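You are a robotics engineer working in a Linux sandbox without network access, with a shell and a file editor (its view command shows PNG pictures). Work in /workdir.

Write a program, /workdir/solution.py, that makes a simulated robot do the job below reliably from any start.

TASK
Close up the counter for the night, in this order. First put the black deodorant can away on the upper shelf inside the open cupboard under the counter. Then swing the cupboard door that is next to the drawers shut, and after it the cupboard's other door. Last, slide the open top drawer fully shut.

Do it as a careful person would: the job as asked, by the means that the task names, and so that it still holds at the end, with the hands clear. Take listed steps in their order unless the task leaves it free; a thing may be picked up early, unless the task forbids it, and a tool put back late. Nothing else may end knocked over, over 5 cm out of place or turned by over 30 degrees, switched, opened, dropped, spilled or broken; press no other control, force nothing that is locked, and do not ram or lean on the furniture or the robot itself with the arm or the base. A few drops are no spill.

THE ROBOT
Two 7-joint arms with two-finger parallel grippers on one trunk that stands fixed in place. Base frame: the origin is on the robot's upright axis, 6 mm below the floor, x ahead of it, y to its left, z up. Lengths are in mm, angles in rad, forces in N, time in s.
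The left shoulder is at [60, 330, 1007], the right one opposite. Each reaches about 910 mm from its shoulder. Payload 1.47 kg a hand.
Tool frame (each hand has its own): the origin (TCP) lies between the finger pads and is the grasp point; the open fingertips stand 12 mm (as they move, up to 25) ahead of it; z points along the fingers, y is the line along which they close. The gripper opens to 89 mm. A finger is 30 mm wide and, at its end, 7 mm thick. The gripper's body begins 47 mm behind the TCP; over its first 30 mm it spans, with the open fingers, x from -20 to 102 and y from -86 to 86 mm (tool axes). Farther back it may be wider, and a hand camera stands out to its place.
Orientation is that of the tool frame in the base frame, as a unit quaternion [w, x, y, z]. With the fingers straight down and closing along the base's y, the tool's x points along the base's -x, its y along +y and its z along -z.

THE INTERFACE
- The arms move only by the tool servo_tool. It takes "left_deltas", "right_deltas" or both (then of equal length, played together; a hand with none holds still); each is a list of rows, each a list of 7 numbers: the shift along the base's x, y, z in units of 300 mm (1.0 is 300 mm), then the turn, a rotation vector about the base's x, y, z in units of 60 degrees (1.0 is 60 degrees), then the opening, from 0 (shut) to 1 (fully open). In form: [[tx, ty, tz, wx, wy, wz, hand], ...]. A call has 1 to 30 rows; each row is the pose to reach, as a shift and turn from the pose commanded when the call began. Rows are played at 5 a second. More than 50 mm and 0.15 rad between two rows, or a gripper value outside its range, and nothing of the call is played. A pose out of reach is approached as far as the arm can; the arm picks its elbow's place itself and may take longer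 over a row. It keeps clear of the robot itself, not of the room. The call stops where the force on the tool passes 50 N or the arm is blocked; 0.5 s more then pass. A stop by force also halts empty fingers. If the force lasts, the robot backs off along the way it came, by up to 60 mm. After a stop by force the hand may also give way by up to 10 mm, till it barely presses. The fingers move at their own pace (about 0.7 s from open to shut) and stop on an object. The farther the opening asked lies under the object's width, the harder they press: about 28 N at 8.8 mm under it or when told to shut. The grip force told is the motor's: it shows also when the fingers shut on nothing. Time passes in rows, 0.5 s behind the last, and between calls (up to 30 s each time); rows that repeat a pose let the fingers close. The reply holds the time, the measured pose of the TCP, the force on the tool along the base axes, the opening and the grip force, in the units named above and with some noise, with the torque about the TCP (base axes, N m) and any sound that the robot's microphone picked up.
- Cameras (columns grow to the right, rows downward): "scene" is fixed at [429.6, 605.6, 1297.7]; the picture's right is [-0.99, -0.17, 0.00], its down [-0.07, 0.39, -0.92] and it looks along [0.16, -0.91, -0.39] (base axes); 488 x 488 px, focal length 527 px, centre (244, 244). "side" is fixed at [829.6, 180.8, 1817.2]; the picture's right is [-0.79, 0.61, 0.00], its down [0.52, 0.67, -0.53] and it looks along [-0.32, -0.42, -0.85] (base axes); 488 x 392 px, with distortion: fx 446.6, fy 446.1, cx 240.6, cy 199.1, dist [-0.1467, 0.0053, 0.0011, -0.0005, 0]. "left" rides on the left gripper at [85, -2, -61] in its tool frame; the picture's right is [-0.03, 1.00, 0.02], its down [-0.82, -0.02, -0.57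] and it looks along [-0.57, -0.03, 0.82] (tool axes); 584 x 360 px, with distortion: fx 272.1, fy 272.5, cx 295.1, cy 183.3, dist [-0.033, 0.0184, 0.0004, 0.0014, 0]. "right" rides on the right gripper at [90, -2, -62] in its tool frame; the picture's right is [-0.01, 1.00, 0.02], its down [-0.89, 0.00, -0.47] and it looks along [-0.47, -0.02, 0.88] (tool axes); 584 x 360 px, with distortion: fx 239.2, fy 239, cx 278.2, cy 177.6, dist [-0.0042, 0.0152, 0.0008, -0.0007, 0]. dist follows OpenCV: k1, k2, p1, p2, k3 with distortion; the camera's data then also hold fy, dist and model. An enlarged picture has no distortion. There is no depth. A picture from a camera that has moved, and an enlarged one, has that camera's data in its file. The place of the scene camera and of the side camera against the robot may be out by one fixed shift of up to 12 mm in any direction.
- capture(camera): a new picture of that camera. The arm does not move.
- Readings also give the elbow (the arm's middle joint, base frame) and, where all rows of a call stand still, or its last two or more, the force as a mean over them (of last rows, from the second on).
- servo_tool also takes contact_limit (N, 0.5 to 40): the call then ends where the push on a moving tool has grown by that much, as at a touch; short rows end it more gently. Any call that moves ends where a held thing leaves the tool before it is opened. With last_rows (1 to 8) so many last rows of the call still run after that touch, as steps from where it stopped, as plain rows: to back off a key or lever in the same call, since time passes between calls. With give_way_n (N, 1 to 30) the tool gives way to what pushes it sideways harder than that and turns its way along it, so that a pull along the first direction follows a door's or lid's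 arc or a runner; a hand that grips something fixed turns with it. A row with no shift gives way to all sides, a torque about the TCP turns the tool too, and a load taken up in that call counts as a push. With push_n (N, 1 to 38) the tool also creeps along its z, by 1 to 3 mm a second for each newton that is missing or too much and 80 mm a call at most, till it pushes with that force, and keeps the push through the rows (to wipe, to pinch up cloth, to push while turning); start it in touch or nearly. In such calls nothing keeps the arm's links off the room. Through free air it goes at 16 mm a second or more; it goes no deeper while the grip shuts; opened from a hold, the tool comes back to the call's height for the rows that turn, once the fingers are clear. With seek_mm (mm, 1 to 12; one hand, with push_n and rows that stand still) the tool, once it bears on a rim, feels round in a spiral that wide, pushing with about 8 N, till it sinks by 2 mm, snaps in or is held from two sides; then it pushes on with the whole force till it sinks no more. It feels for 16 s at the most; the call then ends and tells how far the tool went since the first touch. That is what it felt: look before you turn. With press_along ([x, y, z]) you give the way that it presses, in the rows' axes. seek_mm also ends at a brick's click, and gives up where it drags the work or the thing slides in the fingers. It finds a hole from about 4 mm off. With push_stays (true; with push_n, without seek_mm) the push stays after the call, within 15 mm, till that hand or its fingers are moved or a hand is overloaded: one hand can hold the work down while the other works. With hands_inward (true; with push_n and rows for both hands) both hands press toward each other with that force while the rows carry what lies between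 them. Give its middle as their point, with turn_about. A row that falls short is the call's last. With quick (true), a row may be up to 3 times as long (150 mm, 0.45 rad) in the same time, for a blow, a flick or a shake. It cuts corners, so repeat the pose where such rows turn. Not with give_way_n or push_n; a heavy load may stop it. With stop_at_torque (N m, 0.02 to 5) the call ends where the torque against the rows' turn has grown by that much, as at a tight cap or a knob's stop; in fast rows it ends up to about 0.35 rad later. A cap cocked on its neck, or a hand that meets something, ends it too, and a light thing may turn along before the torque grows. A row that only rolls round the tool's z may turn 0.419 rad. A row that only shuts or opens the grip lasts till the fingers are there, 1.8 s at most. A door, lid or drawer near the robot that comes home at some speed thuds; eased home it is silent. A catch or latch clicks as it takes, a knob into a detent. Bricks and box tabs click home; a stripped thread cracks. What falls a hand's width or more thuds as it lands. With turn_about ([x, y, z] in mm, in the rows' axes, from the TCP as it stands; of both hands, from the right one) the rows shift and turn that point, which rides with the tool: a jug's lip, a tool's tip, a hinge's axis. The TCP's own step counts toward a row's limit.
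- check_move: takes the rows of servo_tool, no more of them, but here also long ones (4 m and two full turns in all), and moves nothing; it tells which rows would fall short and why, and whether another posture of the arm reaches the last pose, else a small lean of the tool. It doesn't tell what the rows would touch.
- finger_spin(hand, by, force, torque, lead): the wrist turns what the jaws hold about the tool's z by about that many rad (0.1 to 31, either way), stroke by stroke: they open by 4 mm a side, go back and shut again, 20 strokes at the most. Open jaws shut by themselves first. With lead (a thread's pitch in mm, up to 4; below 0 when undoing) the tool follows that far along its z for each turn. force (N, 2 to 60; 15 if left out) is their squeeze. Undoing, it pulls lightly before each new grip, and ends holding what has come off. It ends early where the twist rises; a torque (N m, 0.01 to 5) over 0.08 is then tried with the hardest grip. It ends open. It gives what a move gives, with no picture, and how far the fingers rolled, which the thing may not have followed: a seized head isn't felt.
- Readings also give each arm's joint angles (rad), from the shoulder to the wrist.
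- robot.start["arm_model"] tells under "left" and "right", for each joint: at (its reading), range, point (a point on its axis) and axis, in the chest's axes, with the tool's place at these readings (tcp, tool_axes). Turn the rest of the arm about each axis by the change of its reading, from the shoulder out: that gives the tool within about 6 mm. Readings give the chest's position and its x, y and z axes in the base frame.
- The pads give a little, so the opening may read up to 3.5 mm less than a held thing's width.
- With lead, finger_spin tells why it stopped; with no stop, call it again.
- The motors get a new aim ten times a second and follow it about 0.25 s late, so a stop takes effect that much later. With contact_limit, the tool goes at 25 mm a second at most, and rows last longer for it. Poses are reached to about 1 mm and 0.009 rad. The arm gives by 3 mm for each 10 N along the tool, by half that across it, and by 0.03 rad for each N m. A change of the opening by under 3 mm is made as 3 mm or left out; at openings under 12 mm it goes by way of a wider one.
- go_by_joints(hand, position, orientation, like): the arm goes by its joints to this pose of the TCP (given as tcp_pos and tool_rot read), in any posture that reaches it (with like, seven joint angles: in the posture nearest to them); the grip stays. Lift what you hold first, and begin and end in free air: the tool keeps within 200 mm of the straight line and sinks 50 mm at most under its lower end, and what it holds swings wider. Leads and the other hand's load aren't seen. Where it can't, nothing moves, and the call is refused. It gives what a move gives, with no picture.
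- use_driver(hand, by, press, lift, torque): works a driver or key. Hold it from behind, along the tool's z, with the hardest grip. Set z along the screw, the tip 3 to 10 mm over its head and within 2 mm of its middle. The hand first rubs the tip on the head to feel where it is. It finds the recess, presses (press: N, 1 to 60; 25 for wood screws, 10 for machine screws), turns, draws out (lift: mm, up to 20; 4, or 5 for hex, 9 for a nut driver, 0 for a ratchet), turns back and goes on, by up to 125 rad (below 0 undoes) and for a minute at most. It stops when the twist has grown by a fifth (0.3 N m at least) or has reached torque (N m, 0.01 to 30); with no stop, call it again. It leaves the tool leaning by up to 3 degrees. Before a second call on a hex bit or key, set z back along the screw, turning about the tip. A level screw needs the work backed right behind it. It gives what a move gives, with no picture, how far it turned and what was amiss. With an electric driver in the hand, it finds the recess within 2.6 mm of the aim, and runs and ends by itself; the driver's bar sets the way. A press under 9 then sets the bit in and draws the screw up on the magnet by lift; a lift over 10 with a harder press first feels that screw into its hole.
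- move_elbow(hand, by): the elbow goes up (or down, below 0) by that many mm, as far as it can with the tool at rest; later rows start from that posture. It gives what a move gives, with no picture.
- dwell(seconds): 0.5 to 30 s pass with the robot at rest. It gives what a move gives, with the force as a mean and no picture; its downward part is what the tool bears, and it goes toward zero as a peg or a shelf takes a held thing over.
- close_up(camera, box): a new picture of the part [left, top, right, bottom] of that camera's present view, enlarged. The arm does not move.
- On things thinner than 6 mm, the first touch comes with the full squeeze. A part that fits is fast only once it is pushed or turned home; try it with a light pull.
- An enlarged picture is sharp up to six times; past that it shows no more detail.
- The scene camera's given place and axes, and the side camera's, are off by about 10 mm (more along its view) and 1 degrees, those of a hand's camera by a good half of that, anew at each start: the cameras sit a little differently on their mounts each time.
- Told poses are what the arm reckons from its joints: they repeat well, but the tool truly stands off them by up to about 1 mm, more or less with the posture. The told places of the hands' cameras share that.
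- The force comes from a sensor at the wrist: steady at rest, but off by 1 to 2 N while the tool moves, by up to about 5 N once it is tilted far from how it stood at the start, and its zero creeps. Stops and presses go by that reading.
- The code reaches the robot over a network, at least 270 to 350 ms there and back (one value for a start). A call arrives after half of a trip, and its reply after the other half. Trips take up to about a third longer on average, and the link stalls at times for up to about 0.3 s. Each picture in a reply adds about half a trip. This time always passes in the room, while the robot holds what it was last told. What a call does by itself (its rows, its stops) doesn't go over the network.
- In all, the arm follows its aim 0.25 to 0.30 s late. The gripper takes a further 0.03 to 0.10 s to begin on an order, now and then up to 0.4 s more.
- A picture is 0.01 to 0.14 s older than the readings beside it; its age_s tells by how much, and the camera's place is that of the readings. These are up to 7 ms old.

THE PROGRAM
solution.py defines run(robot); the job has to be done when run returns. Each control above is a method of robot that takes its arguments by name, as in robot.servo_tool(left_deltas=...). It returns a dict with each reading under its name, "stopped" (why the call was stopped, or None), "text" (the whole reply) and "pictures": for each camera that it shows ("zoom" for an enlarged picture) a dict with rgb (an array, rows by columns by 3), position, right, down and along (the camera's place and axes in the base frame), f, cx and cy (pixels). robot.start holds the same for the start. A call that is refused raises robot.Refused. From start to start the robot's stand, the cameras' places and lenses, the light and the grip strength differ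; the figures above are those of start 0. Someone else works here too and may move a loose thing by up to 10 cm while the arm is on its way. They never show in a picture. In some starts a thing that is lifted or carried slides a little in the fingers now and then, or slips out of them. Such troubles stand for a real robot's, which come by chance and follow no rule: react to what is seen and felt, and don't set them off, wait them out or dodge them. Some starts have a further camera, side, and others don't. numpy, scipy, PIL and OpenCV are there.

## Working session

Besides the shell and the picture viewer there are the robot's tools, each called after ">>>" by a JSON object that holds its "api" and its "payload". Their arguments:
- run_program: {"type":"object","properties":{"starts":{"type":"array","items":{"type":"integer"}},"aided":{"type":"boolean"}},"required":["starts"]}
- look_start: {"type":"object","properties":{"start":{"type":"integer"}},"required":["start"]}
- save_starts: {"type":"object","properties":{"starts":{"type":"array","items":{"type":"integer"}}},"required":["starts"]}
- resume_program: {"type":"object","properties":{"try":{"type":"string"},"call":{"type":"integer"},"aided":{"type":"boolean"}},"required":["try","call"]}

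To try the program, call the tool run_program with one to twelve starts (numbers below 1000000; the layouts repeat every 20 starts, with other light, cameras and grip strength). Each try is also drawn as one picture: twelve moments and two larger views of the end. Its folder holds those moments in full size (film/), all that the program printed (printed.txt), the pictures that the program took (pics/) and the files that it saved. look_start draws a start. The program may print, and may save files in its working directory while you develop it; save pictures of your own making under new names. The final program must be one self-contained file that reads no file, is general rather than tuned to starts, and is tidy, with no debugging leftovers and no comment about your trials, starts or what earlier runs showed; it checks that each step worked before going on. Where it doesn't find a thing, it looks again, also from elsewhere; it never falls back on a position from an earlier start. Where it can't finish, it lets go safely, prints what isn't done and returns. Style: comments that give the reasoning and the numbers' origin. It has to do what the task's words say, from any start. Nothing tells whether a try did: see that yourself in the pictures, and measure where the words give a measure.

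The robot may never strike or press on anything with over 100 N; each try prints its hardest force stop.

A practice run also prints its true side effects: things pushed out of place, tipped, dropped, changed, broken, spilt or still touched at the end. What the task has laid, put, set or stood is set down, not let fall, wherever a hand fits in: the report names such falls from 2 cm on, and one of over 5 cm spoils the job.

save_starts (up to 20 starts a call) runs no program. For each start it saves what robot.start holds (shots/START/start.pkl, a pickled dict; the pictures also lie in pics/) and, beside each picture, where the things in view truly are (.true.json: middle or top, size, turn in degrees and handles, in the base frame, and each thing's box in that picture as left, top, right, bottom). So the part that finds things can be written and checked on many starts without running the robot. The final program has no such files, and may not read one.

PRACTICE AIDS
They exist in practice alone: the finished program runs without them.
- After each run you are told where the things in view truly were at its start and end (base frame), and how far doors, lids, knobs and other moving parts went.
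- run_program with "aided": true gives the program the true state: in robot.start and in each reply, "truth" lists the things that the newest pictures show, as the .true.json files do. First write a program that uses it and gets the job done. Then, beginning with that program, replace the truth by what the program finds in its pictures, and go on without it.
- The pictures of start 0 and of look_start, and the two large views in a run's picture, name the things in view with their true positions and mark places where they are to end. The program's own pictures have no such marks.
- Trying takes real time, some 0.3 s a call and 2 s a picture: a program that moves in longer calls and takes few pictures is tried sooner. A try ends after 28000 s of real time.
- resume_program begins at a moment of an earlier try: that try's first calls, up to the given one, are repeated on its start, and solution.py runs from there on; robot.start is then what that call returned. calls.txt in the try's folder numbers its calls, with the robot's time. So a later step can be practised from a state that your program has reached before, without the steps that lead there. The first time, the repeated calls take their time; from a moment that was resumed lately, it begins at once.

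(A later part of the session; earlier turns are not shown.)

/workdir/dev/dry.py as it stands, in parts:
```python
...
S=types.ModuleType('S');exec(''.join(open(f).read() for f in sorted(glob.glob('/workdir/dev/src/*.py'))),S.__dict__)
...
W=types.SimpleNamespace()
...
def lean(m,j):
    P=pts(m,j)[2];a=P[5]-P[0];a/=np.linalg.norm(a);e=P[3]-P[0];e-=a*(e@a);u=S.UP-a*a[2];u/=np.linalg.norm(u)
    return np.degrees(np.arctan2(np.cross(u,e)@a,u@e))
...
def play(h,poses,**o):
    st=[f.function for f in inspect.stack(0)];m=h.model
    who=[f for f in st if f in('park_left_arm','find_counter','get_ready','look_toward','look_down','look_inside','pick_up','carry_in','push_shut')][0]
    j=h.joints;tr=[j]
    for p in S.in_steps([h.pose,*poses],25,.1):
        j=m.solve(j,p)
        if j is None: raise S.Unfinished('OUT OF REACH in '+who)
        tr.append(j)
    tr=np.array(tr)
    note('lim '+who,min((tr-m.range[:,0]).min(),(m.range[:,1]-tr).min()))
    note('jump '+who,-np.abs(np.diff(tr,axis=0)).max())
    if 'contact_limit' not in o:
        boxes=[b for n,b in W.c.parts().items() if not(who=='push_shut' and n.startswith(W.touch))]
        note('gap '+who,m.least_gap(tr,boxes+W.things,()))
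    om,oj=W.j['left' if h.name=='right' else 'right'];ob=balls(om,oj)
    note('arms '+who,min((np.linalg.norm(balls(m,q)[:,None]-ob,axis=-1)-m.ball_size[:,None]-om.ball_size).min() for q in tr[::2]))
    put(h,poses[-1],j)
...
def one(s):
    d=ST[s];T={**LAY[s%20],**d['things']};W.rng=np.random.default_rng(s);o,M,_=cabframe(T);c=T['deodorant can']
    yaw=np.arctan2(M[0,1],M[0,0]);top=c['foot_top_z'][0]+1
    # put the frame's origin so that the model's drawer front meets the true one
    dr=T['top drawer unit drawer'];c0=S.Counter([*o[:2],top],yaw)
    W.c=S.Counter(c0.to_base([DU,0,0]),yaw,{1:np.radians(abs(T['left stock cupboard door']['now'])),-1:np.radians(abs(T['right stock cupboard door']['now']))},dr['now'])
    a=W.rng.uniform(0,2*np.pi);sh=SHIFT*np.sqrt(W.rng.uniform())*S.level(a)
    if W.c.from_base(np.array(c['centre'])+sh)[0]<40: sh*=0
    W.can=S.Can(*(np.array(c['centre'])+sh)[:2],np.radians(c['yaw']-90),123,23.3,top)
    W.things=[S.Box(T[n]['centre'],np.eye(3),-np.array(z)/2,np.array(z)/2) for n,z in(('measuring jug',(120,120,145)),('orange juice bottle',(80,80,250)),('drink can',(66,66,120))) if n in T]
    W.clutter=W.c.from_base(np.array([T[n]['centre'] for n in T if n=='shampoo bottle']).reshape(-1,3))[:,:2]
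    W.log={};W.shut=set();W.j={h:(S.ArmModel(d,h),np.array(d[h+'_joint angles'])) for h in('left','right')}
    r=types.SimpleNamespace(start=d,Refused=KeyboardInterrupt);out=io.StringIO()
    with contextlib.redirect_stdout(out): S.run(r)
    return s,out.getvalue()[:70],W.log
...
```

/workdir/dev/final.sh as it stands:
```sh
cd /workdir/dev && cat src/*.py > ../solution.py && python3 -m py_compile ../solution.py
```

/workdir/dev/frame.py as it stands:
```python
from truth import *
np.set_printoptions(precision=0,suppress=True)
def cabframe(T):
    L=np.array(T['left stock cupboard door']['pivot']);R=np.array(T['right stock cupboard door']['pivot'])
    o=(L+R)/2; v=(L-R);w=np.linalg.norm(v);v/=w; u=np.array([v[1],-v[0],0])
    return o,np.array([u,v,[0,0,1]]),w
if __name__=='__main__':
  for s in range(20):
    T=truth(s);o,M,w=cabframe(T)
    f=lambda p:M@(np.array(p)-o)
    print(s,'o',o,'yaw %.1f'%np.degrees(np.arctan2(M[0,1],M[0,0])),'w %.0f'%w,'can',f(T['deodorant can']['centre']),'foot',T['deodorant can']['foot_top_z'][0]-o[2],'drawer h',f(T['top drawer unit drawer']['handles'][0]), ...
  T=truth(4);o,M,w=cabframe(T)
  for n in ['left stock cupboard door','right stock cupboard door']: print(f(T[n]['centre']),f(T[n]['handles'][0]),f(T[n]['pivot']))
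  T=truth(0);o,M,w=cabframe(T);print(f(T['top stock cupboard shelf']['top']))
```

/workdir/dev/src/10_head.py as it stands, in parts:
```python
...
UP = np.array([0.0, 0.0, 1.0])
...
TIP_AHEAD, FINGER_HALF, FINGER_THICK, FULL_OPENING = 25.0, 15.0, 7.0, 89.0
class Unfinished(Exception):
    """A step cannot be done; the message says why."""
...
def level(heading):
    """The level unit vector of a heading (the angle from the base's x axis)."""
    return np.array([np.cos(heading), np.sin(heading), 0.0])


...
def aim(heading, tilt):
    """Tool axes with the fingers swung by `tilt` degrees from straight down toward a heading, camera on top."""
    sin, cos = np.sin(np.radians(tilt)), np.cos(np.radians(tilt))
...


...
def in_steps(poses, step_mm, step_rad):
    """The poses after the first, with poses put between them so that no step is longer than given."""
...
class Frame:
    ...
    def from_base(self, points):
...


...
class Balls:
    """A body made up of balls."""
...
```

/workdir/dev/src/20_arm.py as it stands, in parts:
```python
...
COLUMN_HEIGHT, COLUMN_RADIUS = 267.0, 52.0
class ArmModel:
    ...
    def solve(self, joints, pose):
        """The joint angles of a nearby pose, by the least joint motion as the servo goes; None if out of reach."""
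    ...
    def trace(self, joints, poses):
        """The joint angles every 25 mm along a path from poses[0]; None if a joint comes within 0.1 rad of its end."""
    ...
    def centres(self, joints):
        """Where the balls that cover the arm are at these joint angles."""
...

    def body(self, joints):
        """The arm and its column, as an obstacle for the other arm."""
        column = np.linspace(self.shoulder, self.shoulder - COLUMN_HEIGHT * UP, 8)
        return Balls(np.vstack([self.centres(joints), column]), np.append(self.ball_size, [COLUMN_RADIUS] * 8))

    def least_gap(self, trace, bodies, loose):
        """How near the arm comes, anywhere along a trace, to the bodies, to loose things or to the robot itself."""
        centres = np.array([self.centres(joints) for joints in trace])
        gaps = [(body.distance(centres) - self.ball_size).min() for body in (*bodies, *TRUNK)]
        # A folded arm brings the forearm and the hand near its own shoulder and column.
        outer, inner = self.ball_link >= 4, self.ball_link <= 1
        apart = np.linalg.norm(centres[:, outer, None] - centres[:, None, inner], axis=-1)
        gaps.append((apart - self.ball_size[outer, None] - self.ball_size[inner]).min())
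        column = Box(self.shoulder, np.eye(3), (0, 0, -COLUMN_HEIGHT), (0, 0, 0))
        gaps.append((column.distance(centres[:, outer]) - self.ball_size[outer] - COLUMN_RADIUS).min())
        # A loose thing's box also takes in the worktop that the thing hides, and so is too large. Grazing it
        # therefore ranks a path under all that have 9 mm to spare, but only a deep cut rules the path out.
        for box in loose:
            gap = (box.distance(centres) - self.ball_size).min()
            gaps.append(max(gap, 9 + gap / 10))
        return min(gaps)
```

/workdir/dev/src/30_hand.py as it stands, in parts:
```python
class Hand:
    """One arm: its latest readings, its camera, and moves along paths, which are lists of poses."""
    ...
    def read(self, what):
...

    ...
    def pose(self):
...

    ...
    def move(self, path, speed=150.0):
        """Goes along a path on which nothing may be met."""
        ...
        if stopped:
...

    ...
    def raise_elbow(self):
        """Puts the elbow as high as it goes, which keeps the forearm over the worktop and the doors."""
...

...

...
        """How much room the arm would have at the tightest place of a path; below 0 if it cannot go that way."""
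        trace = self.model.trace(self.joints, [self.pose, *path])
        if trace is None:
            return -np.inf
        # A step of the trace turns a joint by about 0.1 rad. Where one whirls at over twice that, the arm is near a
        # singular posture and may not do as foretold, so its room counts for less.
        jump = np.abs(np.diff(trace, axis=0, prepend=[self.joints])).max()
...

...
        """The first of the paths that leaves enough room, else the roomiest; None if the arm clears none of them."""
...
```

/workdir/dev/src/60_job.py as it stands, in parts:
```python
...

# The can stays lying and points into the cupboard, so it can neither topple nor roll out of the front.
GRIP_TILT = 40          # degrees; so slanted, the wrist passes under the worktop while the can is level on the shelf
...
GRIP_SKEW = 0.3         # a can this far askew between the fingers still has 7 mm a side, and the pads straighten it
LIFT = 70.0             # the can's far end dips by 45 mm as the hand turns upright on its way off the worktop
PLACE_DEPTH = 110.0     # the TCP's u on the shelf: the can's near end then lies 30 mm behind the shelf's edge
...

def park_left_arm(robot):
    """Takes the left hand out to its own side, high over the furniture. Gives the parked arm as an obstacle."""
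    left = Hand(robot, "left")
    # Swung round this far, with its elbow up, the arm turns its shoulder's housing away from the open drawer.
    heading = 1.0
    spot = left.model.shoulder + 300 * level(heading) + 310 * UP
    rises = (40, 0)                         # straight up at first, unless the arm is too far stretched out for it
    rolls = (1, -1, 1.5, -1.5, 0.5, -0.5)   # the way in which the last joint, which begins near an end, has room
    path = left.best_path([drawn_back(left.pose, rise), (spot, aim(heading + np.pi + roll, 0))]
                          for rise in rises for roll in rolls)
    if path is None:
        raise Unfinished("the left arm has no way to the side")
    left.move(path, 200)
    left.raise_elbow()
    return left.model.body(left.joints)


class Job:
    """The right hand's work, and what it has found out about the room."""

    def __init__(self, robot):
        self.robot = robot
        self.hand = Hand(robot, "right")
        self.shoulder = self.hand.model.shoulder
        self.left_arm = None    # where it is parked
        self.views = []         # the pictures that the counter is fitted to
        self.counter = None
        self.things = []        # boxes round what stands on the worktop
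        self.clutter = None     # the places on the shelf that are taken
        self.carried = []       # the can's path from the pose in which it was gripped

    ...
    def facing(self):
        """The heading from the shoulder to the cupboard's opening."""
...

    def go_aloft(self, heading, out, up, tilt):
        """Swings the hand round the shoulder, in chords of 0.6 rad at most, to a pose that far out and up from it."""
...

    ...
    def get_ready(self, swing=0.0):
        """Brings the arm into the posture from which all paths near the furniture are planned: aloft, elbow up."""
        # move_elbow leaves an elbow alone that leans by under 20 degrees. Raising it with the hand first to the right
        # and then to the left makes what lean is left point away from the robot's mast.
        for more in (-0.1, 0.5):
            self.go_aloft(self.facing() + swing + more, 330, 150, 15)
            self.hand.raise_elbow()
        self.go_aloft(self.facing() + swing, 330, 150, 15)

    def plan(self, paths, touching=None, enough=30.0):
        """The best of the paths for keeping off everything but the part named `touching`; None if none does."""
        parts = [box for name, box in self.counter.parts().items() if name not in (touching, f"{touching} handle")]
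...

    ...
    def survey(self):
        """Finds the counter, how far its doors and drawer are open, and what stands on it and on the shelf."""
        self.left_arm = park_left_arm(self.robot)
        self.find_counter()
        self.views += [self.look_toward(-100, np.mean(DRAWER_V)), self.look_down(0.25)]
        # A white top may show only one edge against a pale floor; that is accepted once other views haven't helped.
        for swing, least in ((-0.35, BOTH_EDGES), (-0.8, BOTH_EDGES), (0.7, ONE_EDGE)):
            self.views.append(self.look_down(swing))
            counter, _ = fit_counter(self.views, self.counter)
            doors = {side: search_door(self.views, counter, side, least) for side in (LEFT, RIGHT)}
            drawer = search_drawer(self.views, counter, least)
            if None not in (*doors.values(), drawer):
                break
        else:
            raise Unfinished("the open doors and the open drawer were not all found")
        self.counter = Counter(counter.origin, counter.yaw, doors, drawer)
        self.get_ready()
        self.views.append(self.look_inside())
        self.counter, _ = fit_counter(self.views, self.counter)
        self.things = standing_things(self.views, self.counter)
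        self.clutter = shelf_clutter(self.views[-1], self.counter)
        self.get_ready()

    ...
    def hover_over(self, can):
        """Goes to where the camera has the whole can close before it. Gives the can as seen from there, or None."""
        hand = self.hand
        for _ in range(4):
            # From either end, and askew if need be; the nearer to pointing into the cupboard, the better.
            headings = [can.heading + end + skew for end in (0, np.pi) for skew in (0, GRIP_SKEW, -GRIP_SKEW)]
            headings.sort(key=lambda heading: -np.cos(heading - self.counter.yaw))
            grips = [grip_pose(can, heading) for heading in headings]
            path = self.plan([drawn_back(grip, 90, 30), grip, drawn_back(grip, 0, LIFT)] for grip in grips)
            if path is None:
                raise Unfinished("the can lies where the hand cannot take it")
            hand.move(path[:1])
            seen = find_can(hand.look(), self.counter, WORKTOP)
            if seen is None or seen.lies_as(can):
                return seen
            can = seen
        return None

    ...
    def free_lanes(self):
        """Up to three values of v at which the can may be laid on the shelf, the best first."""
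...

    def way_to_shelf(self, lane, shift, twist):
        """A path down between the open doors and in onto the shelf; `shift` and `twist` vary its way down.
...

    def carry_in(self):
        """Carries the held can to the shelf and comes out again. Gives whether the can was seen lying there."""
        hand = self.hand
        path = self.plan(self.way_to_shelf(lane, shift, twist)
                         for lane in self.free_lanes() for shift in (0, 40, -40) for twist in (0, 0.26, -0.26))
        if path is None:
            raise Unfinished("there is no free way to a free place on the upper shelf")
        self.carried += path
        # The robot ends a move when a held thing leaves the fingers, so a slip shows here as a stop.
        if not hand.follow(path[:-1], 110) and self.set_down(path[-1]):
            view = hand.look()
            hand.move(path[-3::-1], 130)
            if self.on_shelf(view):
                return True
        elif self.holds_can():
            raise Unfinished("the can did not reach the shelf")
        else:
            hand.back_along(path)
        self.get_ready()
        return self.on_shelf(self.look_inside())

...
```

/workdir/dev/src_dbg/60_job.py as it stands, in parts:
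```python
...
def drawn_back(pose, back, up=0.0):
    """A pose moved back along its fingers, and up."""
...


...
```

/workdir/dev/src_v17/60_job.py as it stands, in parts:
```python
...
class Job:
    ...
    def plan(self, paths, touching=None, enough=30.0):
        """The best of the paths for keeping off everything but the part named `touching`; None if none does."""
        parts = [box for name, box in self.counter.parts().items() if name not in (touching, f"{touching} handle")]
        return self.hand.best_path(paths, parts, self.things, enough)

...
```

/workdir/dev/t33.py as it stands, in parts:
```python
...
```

View /workdir/dev/left_side.png

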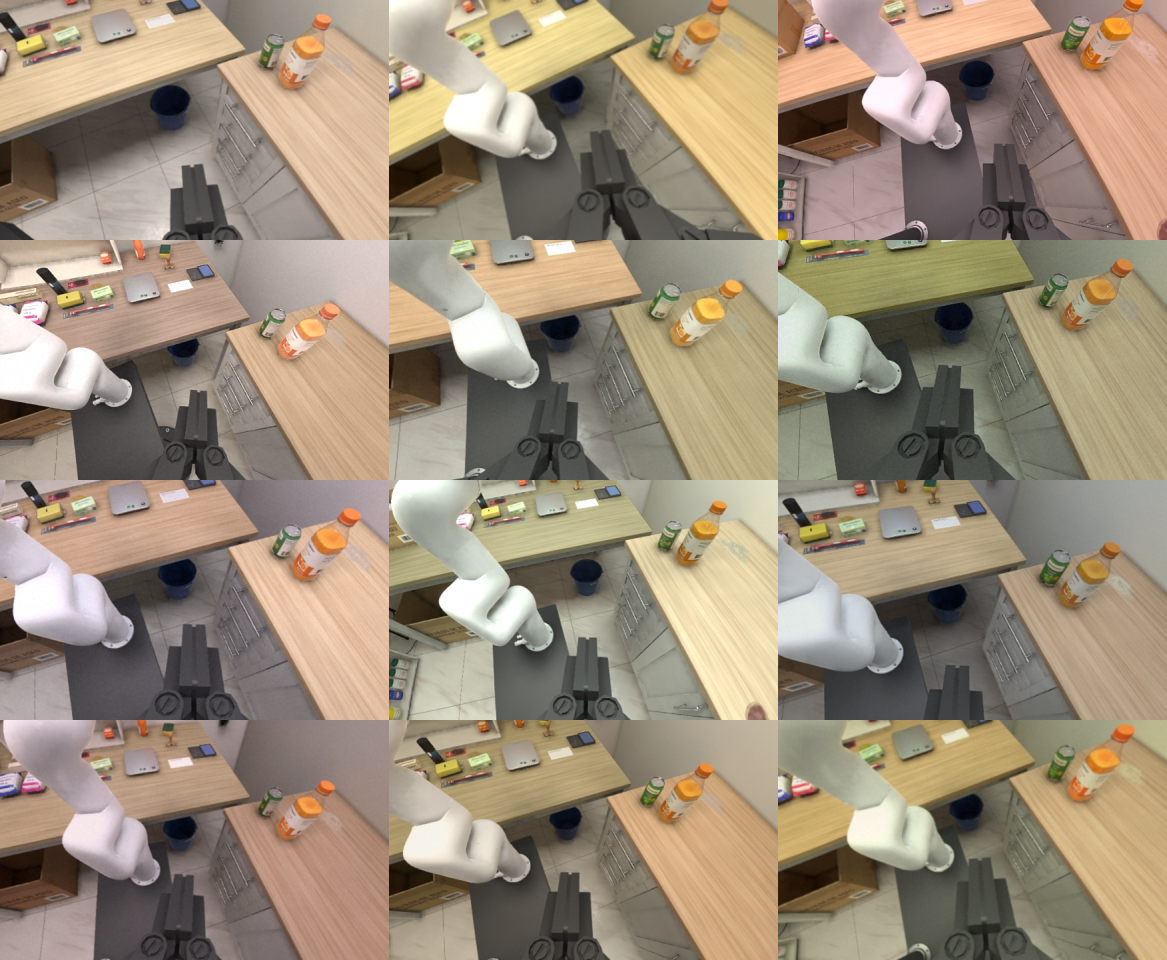

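```bash
cd /workdir/dev; sed -i "s/st=\[f.function for f in inspect.stack(0)\]/st=[f.function for f in inspect.stack(0)]+['park_left_arm']/" dry.py; python t34.py
```

```text
(0.25, 240, 310) [22. 25. 29. 42. 44.]
(0.25, 300, 310) [-22. -12. -12.  16.  42.]
(0.25, 360, 310) [-25. -23. -23. -23. -10.]
(0.6, 240, 310) [-10. -10.  -7.  30.  44.]
(0.6, 300, 310) [-29. -26. -11.   6.  38.]
(0.6, 360, 310) [-30. -29. -29. -16.  -6.]
(0.8, 240, 310) [-34. -31. -14.  23.  42.]
(0.8, 300, 310) [-31. -17. -10.   7.  28.]
(0.8, 360, 310) [-28. -28. -26.  -5.   7.]
(1.0, 240, 310) [-36. -34. -27.  13.  37.]
(1.0, 300, 310) [-23.  -2.   1.   5.  24.]
(1.0, 360, 310) [-21. -10.  -8.   7.  20.]
(1.2, 240, 310) [-35. -28. -26.   4.  25.]
(1.2, 300, 310) [-12.   2.   4.  10.  28.]
(1.2, 360, 310) [-5.  6.  7. 20. 31.]
(1.5, 240, 310) [-29. -23. -17. -14.  14.]
(1.5, 300, 310) [ 4.  5.  6. 10. 18.]
(1.5, 360, 310) [11. 17. 17. 23. 45.]
```

```bash
cd /workdir/dev; sed -i 's/^P=.*/P=[(0,220,310),(0,240,310),(.1,220,330),(.1,240,330),(.15,200,330),(.25,220,330),(.25,240,330),(1.5,420,280),(1.8,400,280),(1.3,420,270),(1.3,450,250),(1.5,450,250)]/' t34.py; python t34.py
```

```text
(0, 220, 310) [16. 29. 29. 29. 48.]
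(0, 240, 310) [16. 36. 38. 42. 49.]
(0.1, 220, 330) [42. 42. 42. 42. 49.]
(0.1, 240, 330) [19. 21. 24. 42. 48.]
(0.15, 200, 330) [41. 42. 42. 42. 53.]
(0.25, 220, 330) [17. 20. 30. 42. 44.]
(0.25, 240, 330) [ 8. 21. 25. 42. 44.]
(1.5, 420, 280) [-26. -18. -13.  19.  44.]
(1.8, 400, 280) [35. 36. 37. 39. 50.]
(1.3, 420, 270) [-11.  -6.  -5.  16.  41.]
(1.3, 450, 250) [-27. -23. -23.   8.  38.]
(1.5, 450, 250) [-27. -15. -13.  24.  39.]
```

```bash
cd /workdir/dev; python - <<'EOF'
p='src/20_arm.py'; s=open(p).read()
s=s.replace(s[s.index("    def body(self"):s.index("    def least_gap(")],""); open(p,'w').write(s)
p='src/30_hand.py'; s=open(p).read()
a="    def room(self, path"
s=s.replace(a,'''    def body(self):
        """The arm as it stands, with its column and its fingers, as an obstacle for the other arm."""
        model = self.model
        column = np.linspace(model.shoulder, model.shoulder - COLUMN_HEIGHT * UP, 8)
        return Balls(np.vstack([model.centres(self.joints), column, self.pose[0]]),
                     np.hstack([model.ball_size, [COLUMN_RADIUS] * len(column), self.width / 2 + FINGER_HALF]))

'''+a); open(p,'w').write(s)
p='src/60_job.py'; s=open(p).read()
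old=s[s.index("def park_left_arm"):s.index("class Job:")]
new='''def park_left_arm(robot):
    """Folds the left arm up over its own shoulder. Gives the parked arm as an obstacle."""
    left = Hand(robot, "left")
    # The right wrist passes before the left shoulder on its way to the open drawer. With the hand this near and
    # high, the left elbow leans back from there, and the fingers hang over it.
    spot = left.model.shoulder + 210 * level(0.1) + 335 * UP
    rises = (40, 0)                         # straight up at first, unless the arm is too far stretched out for it
    rolls = (1, -1, 1.5, -1.5, 0.5, -0.5)   # whichever the last joint's range allows
    path = left.best_path([drawn_back(left.pose, rise), (spot, aim(np.pi + roll, 0))]
                          for rise in rises for roll in rolls)
    if path is None:
        raise Unfinished("the left arm has no way to the side")
    left.move(path, 200)
    left.raise_elbow()
    return left.body()


'''
open(p,'w').write(s.replace(old,new))
EOF
sed -i 's/default_rng(s)/default_rng(s+1000*int(os.environ.get("SEED",0)))/' dry.py
python dry.py | grep -vE "^(jump|lim) (look|get_r|find|pick)"; SEED=1 python t33.py
```

```text
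241 of 241
arms carry_in          [(341.78, 324), (341.78, 375), (341.93, 275), (341.99, 15)] median 428.49
arms find_counter      [(303.94, 375), (307.46, 335), (310.82, 295), (315.86, 202)] median 379.53
arms get_ready         [(162.97, 341), (163.49, 219), (172.69, 2), (175.38, 15)] median 238.29
arms look_down         [(183.31, 219), (192.04, 212), (194.34, 341), (195.65, 352)] median 240.91
arms look_inside       [(379.46, 375), (381.69, 215), (384.64, 395), (385.22, 235)] median 449.39
arms look_toward       [(137.91, 219), (144.62, 212), (148.0, 352), (148.78, 341)] median 194.36
arms park_left_arm     [(74.55, 31), (90.0, 202), (90.86, 375), (91.16, 314)] median 177.14
arms pick_up           [(335.89, 215), (335.9, 235), (335.99, 275), (336.07, 35)] median 423.07
arms push_shut         [(37.62, 212), (39.96, 352), (41.12, 329), (41.68, 252)] median 104.04
gap carry_in           [(29.48, 328), (29.86, 228), (30.04, 284), (30.05, 8)] median 32.12
gap find_counter       [(47.86, 266), (54.92, 34), (56.0, 363), (57.35, 385)] median 152.28
gap get_ready          [(16.83, 35), (16.83, 382), (16.91, 262), (17.08, 215)] median 56.02
gap look_down          [(40.9, 204), (42.24, 324), (45.73, 284), (46.96, 4)] median 79.78
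gap look_inside        [(61.67, 313), (63.01, 292), (63.22, 13), (63.95, 353)] median 86.96
gap look_toward        [(40.06, 377), (40.44, 277), (40.92, 387), (41.0, 252)] median 55.98
gap park_left_arm      [(53.63, 344), (53.9, 348), (54.27, 208), (55.22, 200)] median 83.41
gap pick_up            [(54.05, 0), (54.05, 2), (54.05, 9), (54.05, 10)] median 54.06
gap push_shut          [(14.44, 4), (14.44, 8), (14.44, 10), (14.44, 11)] median 20.3
jump carry_in          [(-0.26, 308), (-0.25, 28), (-0.25, 208), (-0.25, 332)] median -0.16
jump park_left_arm     [(-0.17, 237), (-0.17, 311), (-0.17, 340), (-0.16, 320)] median -0.1
jump push_shut         [(-0.41, 272), (-0.33, 293), (-0.32, 252), (-0.31, 0)] median -0.26
lim carry_in           [(0.32, 208), (0.32, 368), (0.33, 8), (0.33, 28)] median 0.43
lim park_left_arm      [(0.37, 238), (0.37, 385), (0.4, 252), (0.4, 372)] median 0.68
lim push_shut          [(0.1, 16), (0.1, 36), (0.1, 216), (0.1, 256)] median 0.22
inside choice {0: 241} room [(62, 313), (63, 292), (64, 13), (64, 293), (64, 353)]
hover choice {0: 241} room [(54, 0), (54, 1), (54, 2), (54, 3), (54, 4)]
carry choice {0: 194, 1: 21, 3: 5, 18: 7, 2: 7, 25: 2, 5: 1, 21: 2, 19: 2} room [(30, 4), (30, 5), (30, 6), (30, 8), (30, 25)]
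left choice {1: 192, 3: 16, 0: 19, 10: 9, 12: 5} room [(14, 28), (14, 228), (14, 248), (14, 268), (14, 288)]
right choice {4: 23, 0: 49, 2: 24, 3: 56, 1: 53, 10: 20, 13: 15, 5: 1} room [(12, 353), (13, 227), (13, 373), (13, 393), (14, 0)]
drawer choice {0: 214, 1: 15, 3: 12} room [(15, 304), (16, 9), (16, 29), (16, 209), (16, 229)]
10 (1, 20, 109, 18, 38) (0, 20, 24, 18, 38) [ 0.03 -0.39 -0.06  1.21 -0.03  2.32 -2.19]
30 (1, 20, 109, 18, 38) (0, 20, 24, 18, 38) [ 0.2  -0.4  -0.14  1.21 -0.08  2.33 -2.12]
210 (1, 20, 109, 18, 38) (0, 20, 24, 18, 38) [ 0.36 -0.41 -0.21  1.2  -0.12  2.33 -2.06]
230 (1, 20, 109, 18, 38) (0, 20, 24, 18, 38) [ 0.12 -0.39 -0.1   1.21 -0.05  2.33 -2.16]
250 (1, 20, 109, 18, 38) (0, 20, 24, 18, 38) [ 0.3  -0.4  -0.18  1.2  -0.1   2.33 -2.08]
270 (1, 20, 109, 18, 38) (0, 20, 24, 18, 38) [ 0.36 -0.41 -0.21  1.2  -0.11  2.33 -2.06]
290 (1, 20, 109, 18, 38) (0, 20, 24, 18, 38) [ 0.28 -0.4  -0.18  1.2  -0.1   2.33 -2.09]
310 (1, 20, 109, 18, 38) (0, 20, 24, 18, 38) [ 0.23 -0.4  -0.15  1.21 -0.08  2.33 -2.11]
[-0.44 -0.41 -0.21  1.2  -0.12  2.32 -2.29] [ 0.37 -0.39  0.16  1.21  0.09  2.34  1.95]
```

```bash
cd /workdir/dev; SEED=2 SHIFT=100 python dry.py | grep -E "Stopped| of |^gap|^arms push|^lim (get|push|pick|carry)"; SEED=3 SHIFT=100 python dry.py | grep -E "Stopped| of |^gap (get|push|pick|carry)|^arms push"; sh final.sh; awk 'length > 120 {print FILENAME": "FNR": "length}' src/*.py
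```

```text
241 of 241
arms push_shut         [(41.36, 349), (41.69, 252), (42.42, 352), (47.1, 209)] median 104.04
gap carry_in           [(5.42, 361), (15.49, 334), (19.68, 21), (26.72, 228)] median 32.12
gap find_counter       [(47.86, 266), (54.92, 34), (56.0, 363), (57.35, 385)] median 152.4
gap get_ready          [(15.99, 315), (16.59, 342), (16.79, 295), (17.19, 35)] median 55.25
gap look_down          [(42.54, 364), (43.12, 324), (48.0, 32), (49.82, 397)] median 79.78
gap look_inside        [(59.82, 313), (62.95, 293), (63.01, 292), (63.23, 13)] median 86.67
gap look_toward        [(37.52, 217), (38.7, 297), (40.23, 339), (40.46, 387)] median 56.38
gap park_left_arm      [(53.63, 344), (53.9, 348), (54.27, 208), (55.22, 200)] median 83.41
gap pick_up            [(5.42, 361), (15.46, 334), (19.67, 21), (26.71, 228)] median 54.05
gap push_shut          [(14.43, 384), (14.43, 388), (14.44, 0), (14.44, 8)] median 20.3
lim carry_in           [(0.32, 268), (0.32, 368), (0.33, 8), (0.33, 28)] median 0.43
lim get_ready          [(0.16, 313), (0.17, 293), (0.18, 13), (0.18, 292)] median 0.32
lim pick_up            [(0.6, 32), (0.6, 333), (0.63, 226), (0.63, 387)] median 0.88
lim push_shut          [(0.1, 36), (0.1, 216), (0.1, 256), (0.1, 276)] median 0.22
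36 Stopped: there is no free way to a free place on the upper shelf. Not 
240 of 241
arms push_shut         [(42.42, 352), (42.46, 212), (48.65, 252), (50.29, 372)] median 104.06
gap carry_in           [(23.2, 321), (25.21, 268), (28.7, 328), (29.91, 288)] median 32.13
gap get_ready          [(15.99, 342), (16.74, 242), (16.75, 375), (17.27, 35)] median 56.54
gap pick_up            [(23.2, 321), (25.21, 268), (30.02, 368), (33.54, 8)] median 54.05
gap push_shut          [(14.43, 388), (14.44, 0), (14.44, 10), (14.44, 20)] median 20.3
```

```bash
cd /workdir/dev; cat > t35.py <<'EOF'
from dry import *
_bp=S.Hand.best_path
def bp(h,paths,bodies=(),loose=(),enough=30.):
    paths=list(paths);p=_bp(h,paths,bodies,loose,enough)
    if p is None:
        print('joints',h.joints,'lean',lean(h.model,h.joints),'can',W.c.from_base(W.can.middle),'rooms',np.round([h.room(q,bodies,loose) for q in paths]))
        j=h.joints
        for q in S.in_steps([h.pose,*paths[0]],25,.1):
            j=h.model.solve(j,q)
            if j is None: print('reach',W.c.from_base(q[0]));break
            if (np.minimum(j-h.model.range[:,0],h.model.range[:,1]-j)<.1).any(): print('lim',W.c.from_base(q[0]),j);break
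    elif h.name=='right':
        tr=h.model.trace(h.joints,[h.pose,*p]);print(len(paths),'ok',sum(h.room(q,bodies,loose)>0 for q in paths),np.minimum(tr-h.model.range[:,0],h.model.range[:,1]-tr).min(0))
    return p
S.Hand.best_path=bp
for s in sys.argv[1:]: print(one(int(s))[:2])
EOF
SEED=3 SHIFT=100 python t35.py 36; python t35.py 36 13
```

```text
(36, '24 ok 17 [2.45 0.96 2.38 0.26 1.62 1.75 1.08]\n6 ok 3 [2.   1.35 1.6  0')
(36, '24 ok 19 [2.34 0.89 2.29 0.27 1.44 1.75 1.22]\n6 ok 3 [2.8  1.38 2.79 0')
(13, '24 ok 11 [2.5  0.83 2.4  0.18 1.62 1.76 1.2 ]\n6 ok 3 [2.71 1.37 2.47 0')
```

```bash
cd /workdir/dev; sed -i 's/^from dry import \*/from dry import *\nimport functools;print=functools.partial(print,file=sys.stderr)/' t35.py; SEED=3 SHIFT=100 python t35.py 36 2>&1; python t35.py 36 13 2>&1
```

```text
24 ok 17 [2.45 0.96 2.38 0.26 1.62 1.75 1.08]
6 ok 3 [2.   1.35 1.6  0.77 0.79 1.81 1.33]
joints [-1.31  0.18  1.79  2.19 -1.07  0.74  1.5 ] lean 11.234837463458781 can [ 57.49 117.52  23.3 ] rooms [-inf -inf -inf -inf -inf -inf -inf -inf -inf -inf -inf -inf -inf -inf -inf -inf -inf -inf -inf -inf -inf -inf -inf -inf -inf -inf -inf]
lim [-100.     13.25 -260.  ] [-1.1   1.11  0.93  2.44 -2.09  0.7   1.27]
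(36, 'Stopped: there is no free way to a free place on the upper shelf. Not ')
24 ok 19 [2.34 0.89 2.29 0.27 1.44 1.75 1.22]
6 ok 3 [2.8  1.38 2.79 0.87 1.13 1.81 1.95]
27 ok 27 [2.5  0.69 2.71 0.44 1.55 0.99 2.36]
14 ok 8 [2.86 1.35 2.24 0.64 0.31 1.71 1.13]
14 ok 8 [2.67 1.3  2.56 0.46 0.1  1.7  1.06]
6 ok 5 [2.18 1.23 2.46 0.96 0.85 1.71 1.16]
(36, 'Done: the can is on the upper shelf, and both doors and the drawer are')
24 ok 11 [2.5  0.83 2.4  0.18 1.62 1.76 1.2 ]
6 ok 3 [2.71 1.37 2.47 0.84 0.94 1.81 1.76]
27 ok 27 [2.35 0.68 2.42 0.35 1.41 0.92 2.25]
14 ok 8 [2.65 1.35 2.46 0.62 0.43 1.71 1.13]
14 ok 10 [1.59 1.2  1.29 0.22 1.58 1.03 2.57]
6 ok 6 [2.19 1.2  2.45 0.97 0.88 1.71 1.17]
(13, 'Done: the can is on the upper shelf, and both doors and the drawer are')
```

```bash
cd /workdir/dev; python - <<'EOF'
p='src/60_job.py'; s=open(p).read()
old=s[s.index("    def carry_in(self):"):s.index("        self.carried += path\n")]
new='''    def plan_carry(self):
        """The way to a free place on the shelf, from where the hand is; None if the arm can go none."""
        return self.plan(self.way_to_shelf(lane, shift, twist)
                         for lane in self.free_lanes() for shift in (0, 40, -40) for twist in (0, 0.26, -0.26))

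    def carry_in(self):
        """Carries the held can to the shelf and comes out again. Gives whether the can was seen lying there."""
        hand = self.hand
        path = self.plan_carry()
        if path is None:        # reaching for the can may have left the arm twisted
            self.get_ready()
            self.carried.append(hand.pose)
            path = self.plan_carry()
        if path is None:
            raise Unfinished("there is no free way to a free place on the upper shelf")
'''
open(p,'w').write(s.replace(old,new))
EOF
SEED=3 SHIFT=100 python t35.py 36 2>&1 | tail -5; for k in 4 5 6 7; do SEED=$k SHIFT=100 python dry.py | grep -E "Stopped| of |^gap (push|carry)"; done
```

```text
joints [-1.31  0.18  1.79  2.19 -1.07  0.74  1.5 ] lean 11.234837463458781 can [ 57.49 117.52  23.3 ] rooms [-inf -inf -inf -inf -inf -inf -inf -inf -inf -inf -inf -inf -inf -inf -inf -inf -inf -inf -inf -inf -inf -inf -inf -inf -inf -inf -inf]
lim [-100.     13.25 -260.  ] [-1.1   1.11  0.93  2.44 -2.09  0.7   1.27]
joints [-2.62  0.69  2.95  2.15 -0.16  1.41  0.16] lean 14.779415004506184 can [ 57.49 117.52  23.3 ] rooms [-inf -inf -inf -inf -inf -inf -inf -inf -inf -inf -inf -inf -inf -inf -inf -inf -inf -inf -inf -inf -inf -inf -inf -inf -inf -inf -inf]
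lim [-145.     13.25 -218.  ] [-2.8  -0.4   3.1   2.68  0.47  0.03 -0.39]
(36, 'Stopped: there is no free way to a free place on the upper shelf. Not ')
241 of 241
gap carry_in           [(12.44, 334), (29.21, 328), (29.91, 301), (30.05, 28)] median 32.12
gap push_shut          [(14.44, 0), (14.44, 1), (14.44, 8), (14.44, 10)] median 20.3
241 of 241
gap carry_in           [(28.55, 328), (28.7, 388), (28.85, 8), (28.91, 228)] median 32.13
gap push_shut          [(14.44, 0), (14.44, 4), (14.44, 8), (14.44, 10)] median 20.3
241 of 241
gap carry_in           [(11.32, 354), (20.21, 1), (21.57, 221), (28.7, 248)] median 32.12
gap push_shut          [(14.43, 388), (14.44, 0), (14.44, 10), (14.44, 11)] median 20.3
241 of 241
gap carry_in           [(4.88, 394), (19.97, 248), (21.15, 1), (28.54, 8)] median 32.12
gap push_shut          [(14.44, 0), (14.44, 10), (14.44, 20), (14.44, 28)] median 20.3
```

```bash
cd /workdir/dev; python - <<'EOF'
p='src/60_job.py'; s=open(p).read()
old=s[s.index("        if path is None:        # reaching for the can"):s.index("            self.carried.append(hand.pose)\n")]
new='''        if path is None:        # reaching for the can may have twisted the shoulder; going back that way undoes it
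            hand.move([drawn_back(self.carried[0], *HOVER)])
            self.go_aloft(self.facing(), *READY)
'''
s=s.replace(old,new)
for a,b in [("self.facing() + swing + more, 330, 150, 15)","self.facing() + swing + more, *READY)"),("self.facing() + swing, 330, 150, 15)","self.facing() + swing, *READY)"),
 ("drawn_back(grip, 90, 30)","drawn_back(grip, *HOVER)"),
 ("# The can stays lying and points","READY = (330, 150, 15)  # out and up from the shoulder, and tilt: the hand over the doors, the elbow well bent\n\n# The can stays lying and points"),
 ("LIFT = 70.0 ","HOVER = (90.0, 30.0)    # this far back and up from the grip, the fingers hide nothing of the can from the camera\nLIFT = 70.0 ")]:
    assert s.count(a)==1,a; s=s.replace(a,b)
open(p,'w').write(s)
EOF
SEED=3 SHIFT=100 python t35.py 36 2>&1 | tail -5 | cut -c1-150; for k in 8 9 10 11; do SEED=$k SHIFT=100 python dry.py | grep -E "Stopped| of "; done; sh final.sh; awk 'length > 120 {print FILENAME": "FNR": "length}' src/*.py
```

```text
joints [-1.31  0.18  1.79  2.19 -1.07  0.74  1.5 ] lean 11.234837463458781 can [ 57.49 117.52  23.3 ] rooms [-inf -inf -inf -inf -inf -inf -inf -inf -
lim [-100.     13.25 -260.  ] [-1.1   1.11  0.93  2.44 -2.09  0.7   1.27]
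joints [-1.61  1.03  2.55  2.09 -0.73  1.75  0.73] lean 72.73107385744905 can [ 57.49 117.52  23.3 ] rooms [-inf -inf -inf -inf -inf -inf -inf -inf -i
lim [-100.     13.25 -260.  ] [-1.21  1.24  1.    2.46 -2.11  0.84  1.18]
(36, 'Stopped: there is no free way to a free place on the upper shelf. Not ')
241 of 241
241 of 241
241 of 241
241 of 241
```

```bash
cd /workdir/dev; python - <<'EOF'
p='src/60_job.py'; s=open(p).read(); o=open('src_v17/60_job.py').read()
park=s[s.index("def park_left_arm"):s.index("class Job:")]
s=o.replace(o[o.index("def park_left_arm"):o.index("class Job:")],park)
for a,b in [("        park_left_arm(self.robot)\n","        self.left_arm = park_left_arm(self.robot)\n"),
 ("        self.views = []         #","        self.left_arm = None    # the parked arm, as an obstacle\n        self.views = []         #"),
 ("best_path(paths, parts, self.things, enough)","best_path(paths, [*parts, self.left_arm], self.things, enough)"),
 ("the left arm has no way to the side","the left arm cannot be folded out of the way")]:
    assert s.count(a)==1,a; s=s.replace(a,b)
open(p,'w').write(s)
EOF
sh final.sh; diff <(cat src_v17/*.py) ../solution.py | grep '^[<>]' | cut -c1-125; awk 'length > 120' ../solution.py; python dry.py | grep -E "Stopped| of |^arms push"; md5sum ../solution.py
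```

```text
> class Balls:
>     """A body made up of balls."""
> 
>     def __init__(self, centres, radii):
>         self.centres, self.radii = centres, radii
> 
>     def distance(self, points):
>         """How far points lie outside the body; below 0 inside it."""
>         return (np.linalg.norm(points[..., None, :] - self.centres, axis=-1) - self.radii).min(axis=-1)
> 
> 
<     def least_gap(self, trace, boxes, loose):
<         """How near the arm comes, anywhere along a trace, to the boxes, to loose things or to the robot itself."""
<         centres = np.array([np.einsum("nij,nj->ni", turns[self.ball_link], self.ball_at) + shifts[self.ball_link]
<                             for turns, shifts in map(self.links, trace)])
<         gaps = [(box.distance(centres) - self.ball_size).min() for box in (*boxes, *TRUNK)]
>     def centres(self, joints):
>         """Where the balls that cover the arm are at these joint angles."""
>         turns, shifts = self.links(joints)
>         return np.einsum("nij,nj->ni", turns[self.ball_link], self.ball_at) + shifts[self.ball_link]
> 
>     def least_gap(self, trace, bodies, loose):
>         """How near the arm comes, anywhere along a trace, to the bodies, to loose things or to the robot itself."""
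>         centres = np.array([self.centres(joints) for joints in trace])
>         gaps = [(body.distance(centres) - self.ball_size).min() for body in (*bodies, *TRUNK)]
<     def room(self, path, boxes, loose):
>     def body(self):
>         """The arm as it stands, with its column and its fingers, as an obstacle for the other arm."""
>         model = self.model
>         column = np.linspace(model.shoulder, model.shoulder - COLUMN_HEIGHT * UP, 8)
>         return Balls(np.vstack([model.centres(self.joints), column, self.pose[0]]),
>                      np.hstack([model.ball_size, [COLUMN_RADIUS] * len(column), self.width / 2 + FINGER_HALF]))
> 
>     def room(self, path, bodies, loose):
<         return self.model.least_gap(trace, boxes, loose) * 0.22 / max(jump, 0.22)
>         return self.model.least_gap(trace, bodies, loose) * 0.22 / max(jump, 0.22)
<     def best_path(self, paths, boxes=(), loose=(), enough=30.0):
>     def best_path(self, paths, bodies=(), loose=(), enough=30.0):
<             room = self.room(path, boxes, loose)
>             room = self.room(path, bodies, loose)
<     """Takes the left hand to a place before its own shoulder, high over the counter and clear of the right arm."""
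>     """Folds the left arm up over its own shoulder. Gives the parked arm as an obstacle."""
<     spot = left.model.shoulder + 300 * level(0.25) + 310 * UP
>     # The right wrist passes before the left shoulder on its way to the open drawer. With the hand this near and
>     # high, the left elbow leans back from there, and the fingers hang over it.
>     spot = left.model.shoulder + 210 * level(0.1) + 335 * UP
<     rolls = (0.5, 0, 1, -0.5, 1.5, -1)      # whichever the wrist's range allows
>     rolls = (1, -1, 1.5, -1.5, 0.5, -0.5)   # whichever the last joint's range allows
<         raise Unfinished("the left arm has no way to the side")
>         raise Unfinished("the left arm cannot be folded out of the way")
>     left.raise_elbow()
>     return left.body()
>         self.left_arm = None    # the parked arm, as an obstacle
<         return self.hand.best_path(paths, parts, self.things, enough)
>         return self.hand.best_path(paths, [*parts, self.left_arm], self.things, enough)
<         park_left_arm(self.robot)
>         self.left_arm = park_left_arm(self.robot)
241 of 241
arms push_shut         [(37.62, 212), (39.96, 352), (41.12, 329), (41.68, 252)] median 104.04
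d20335b23c88677affa56aaf774de04a  ../solution.py
```

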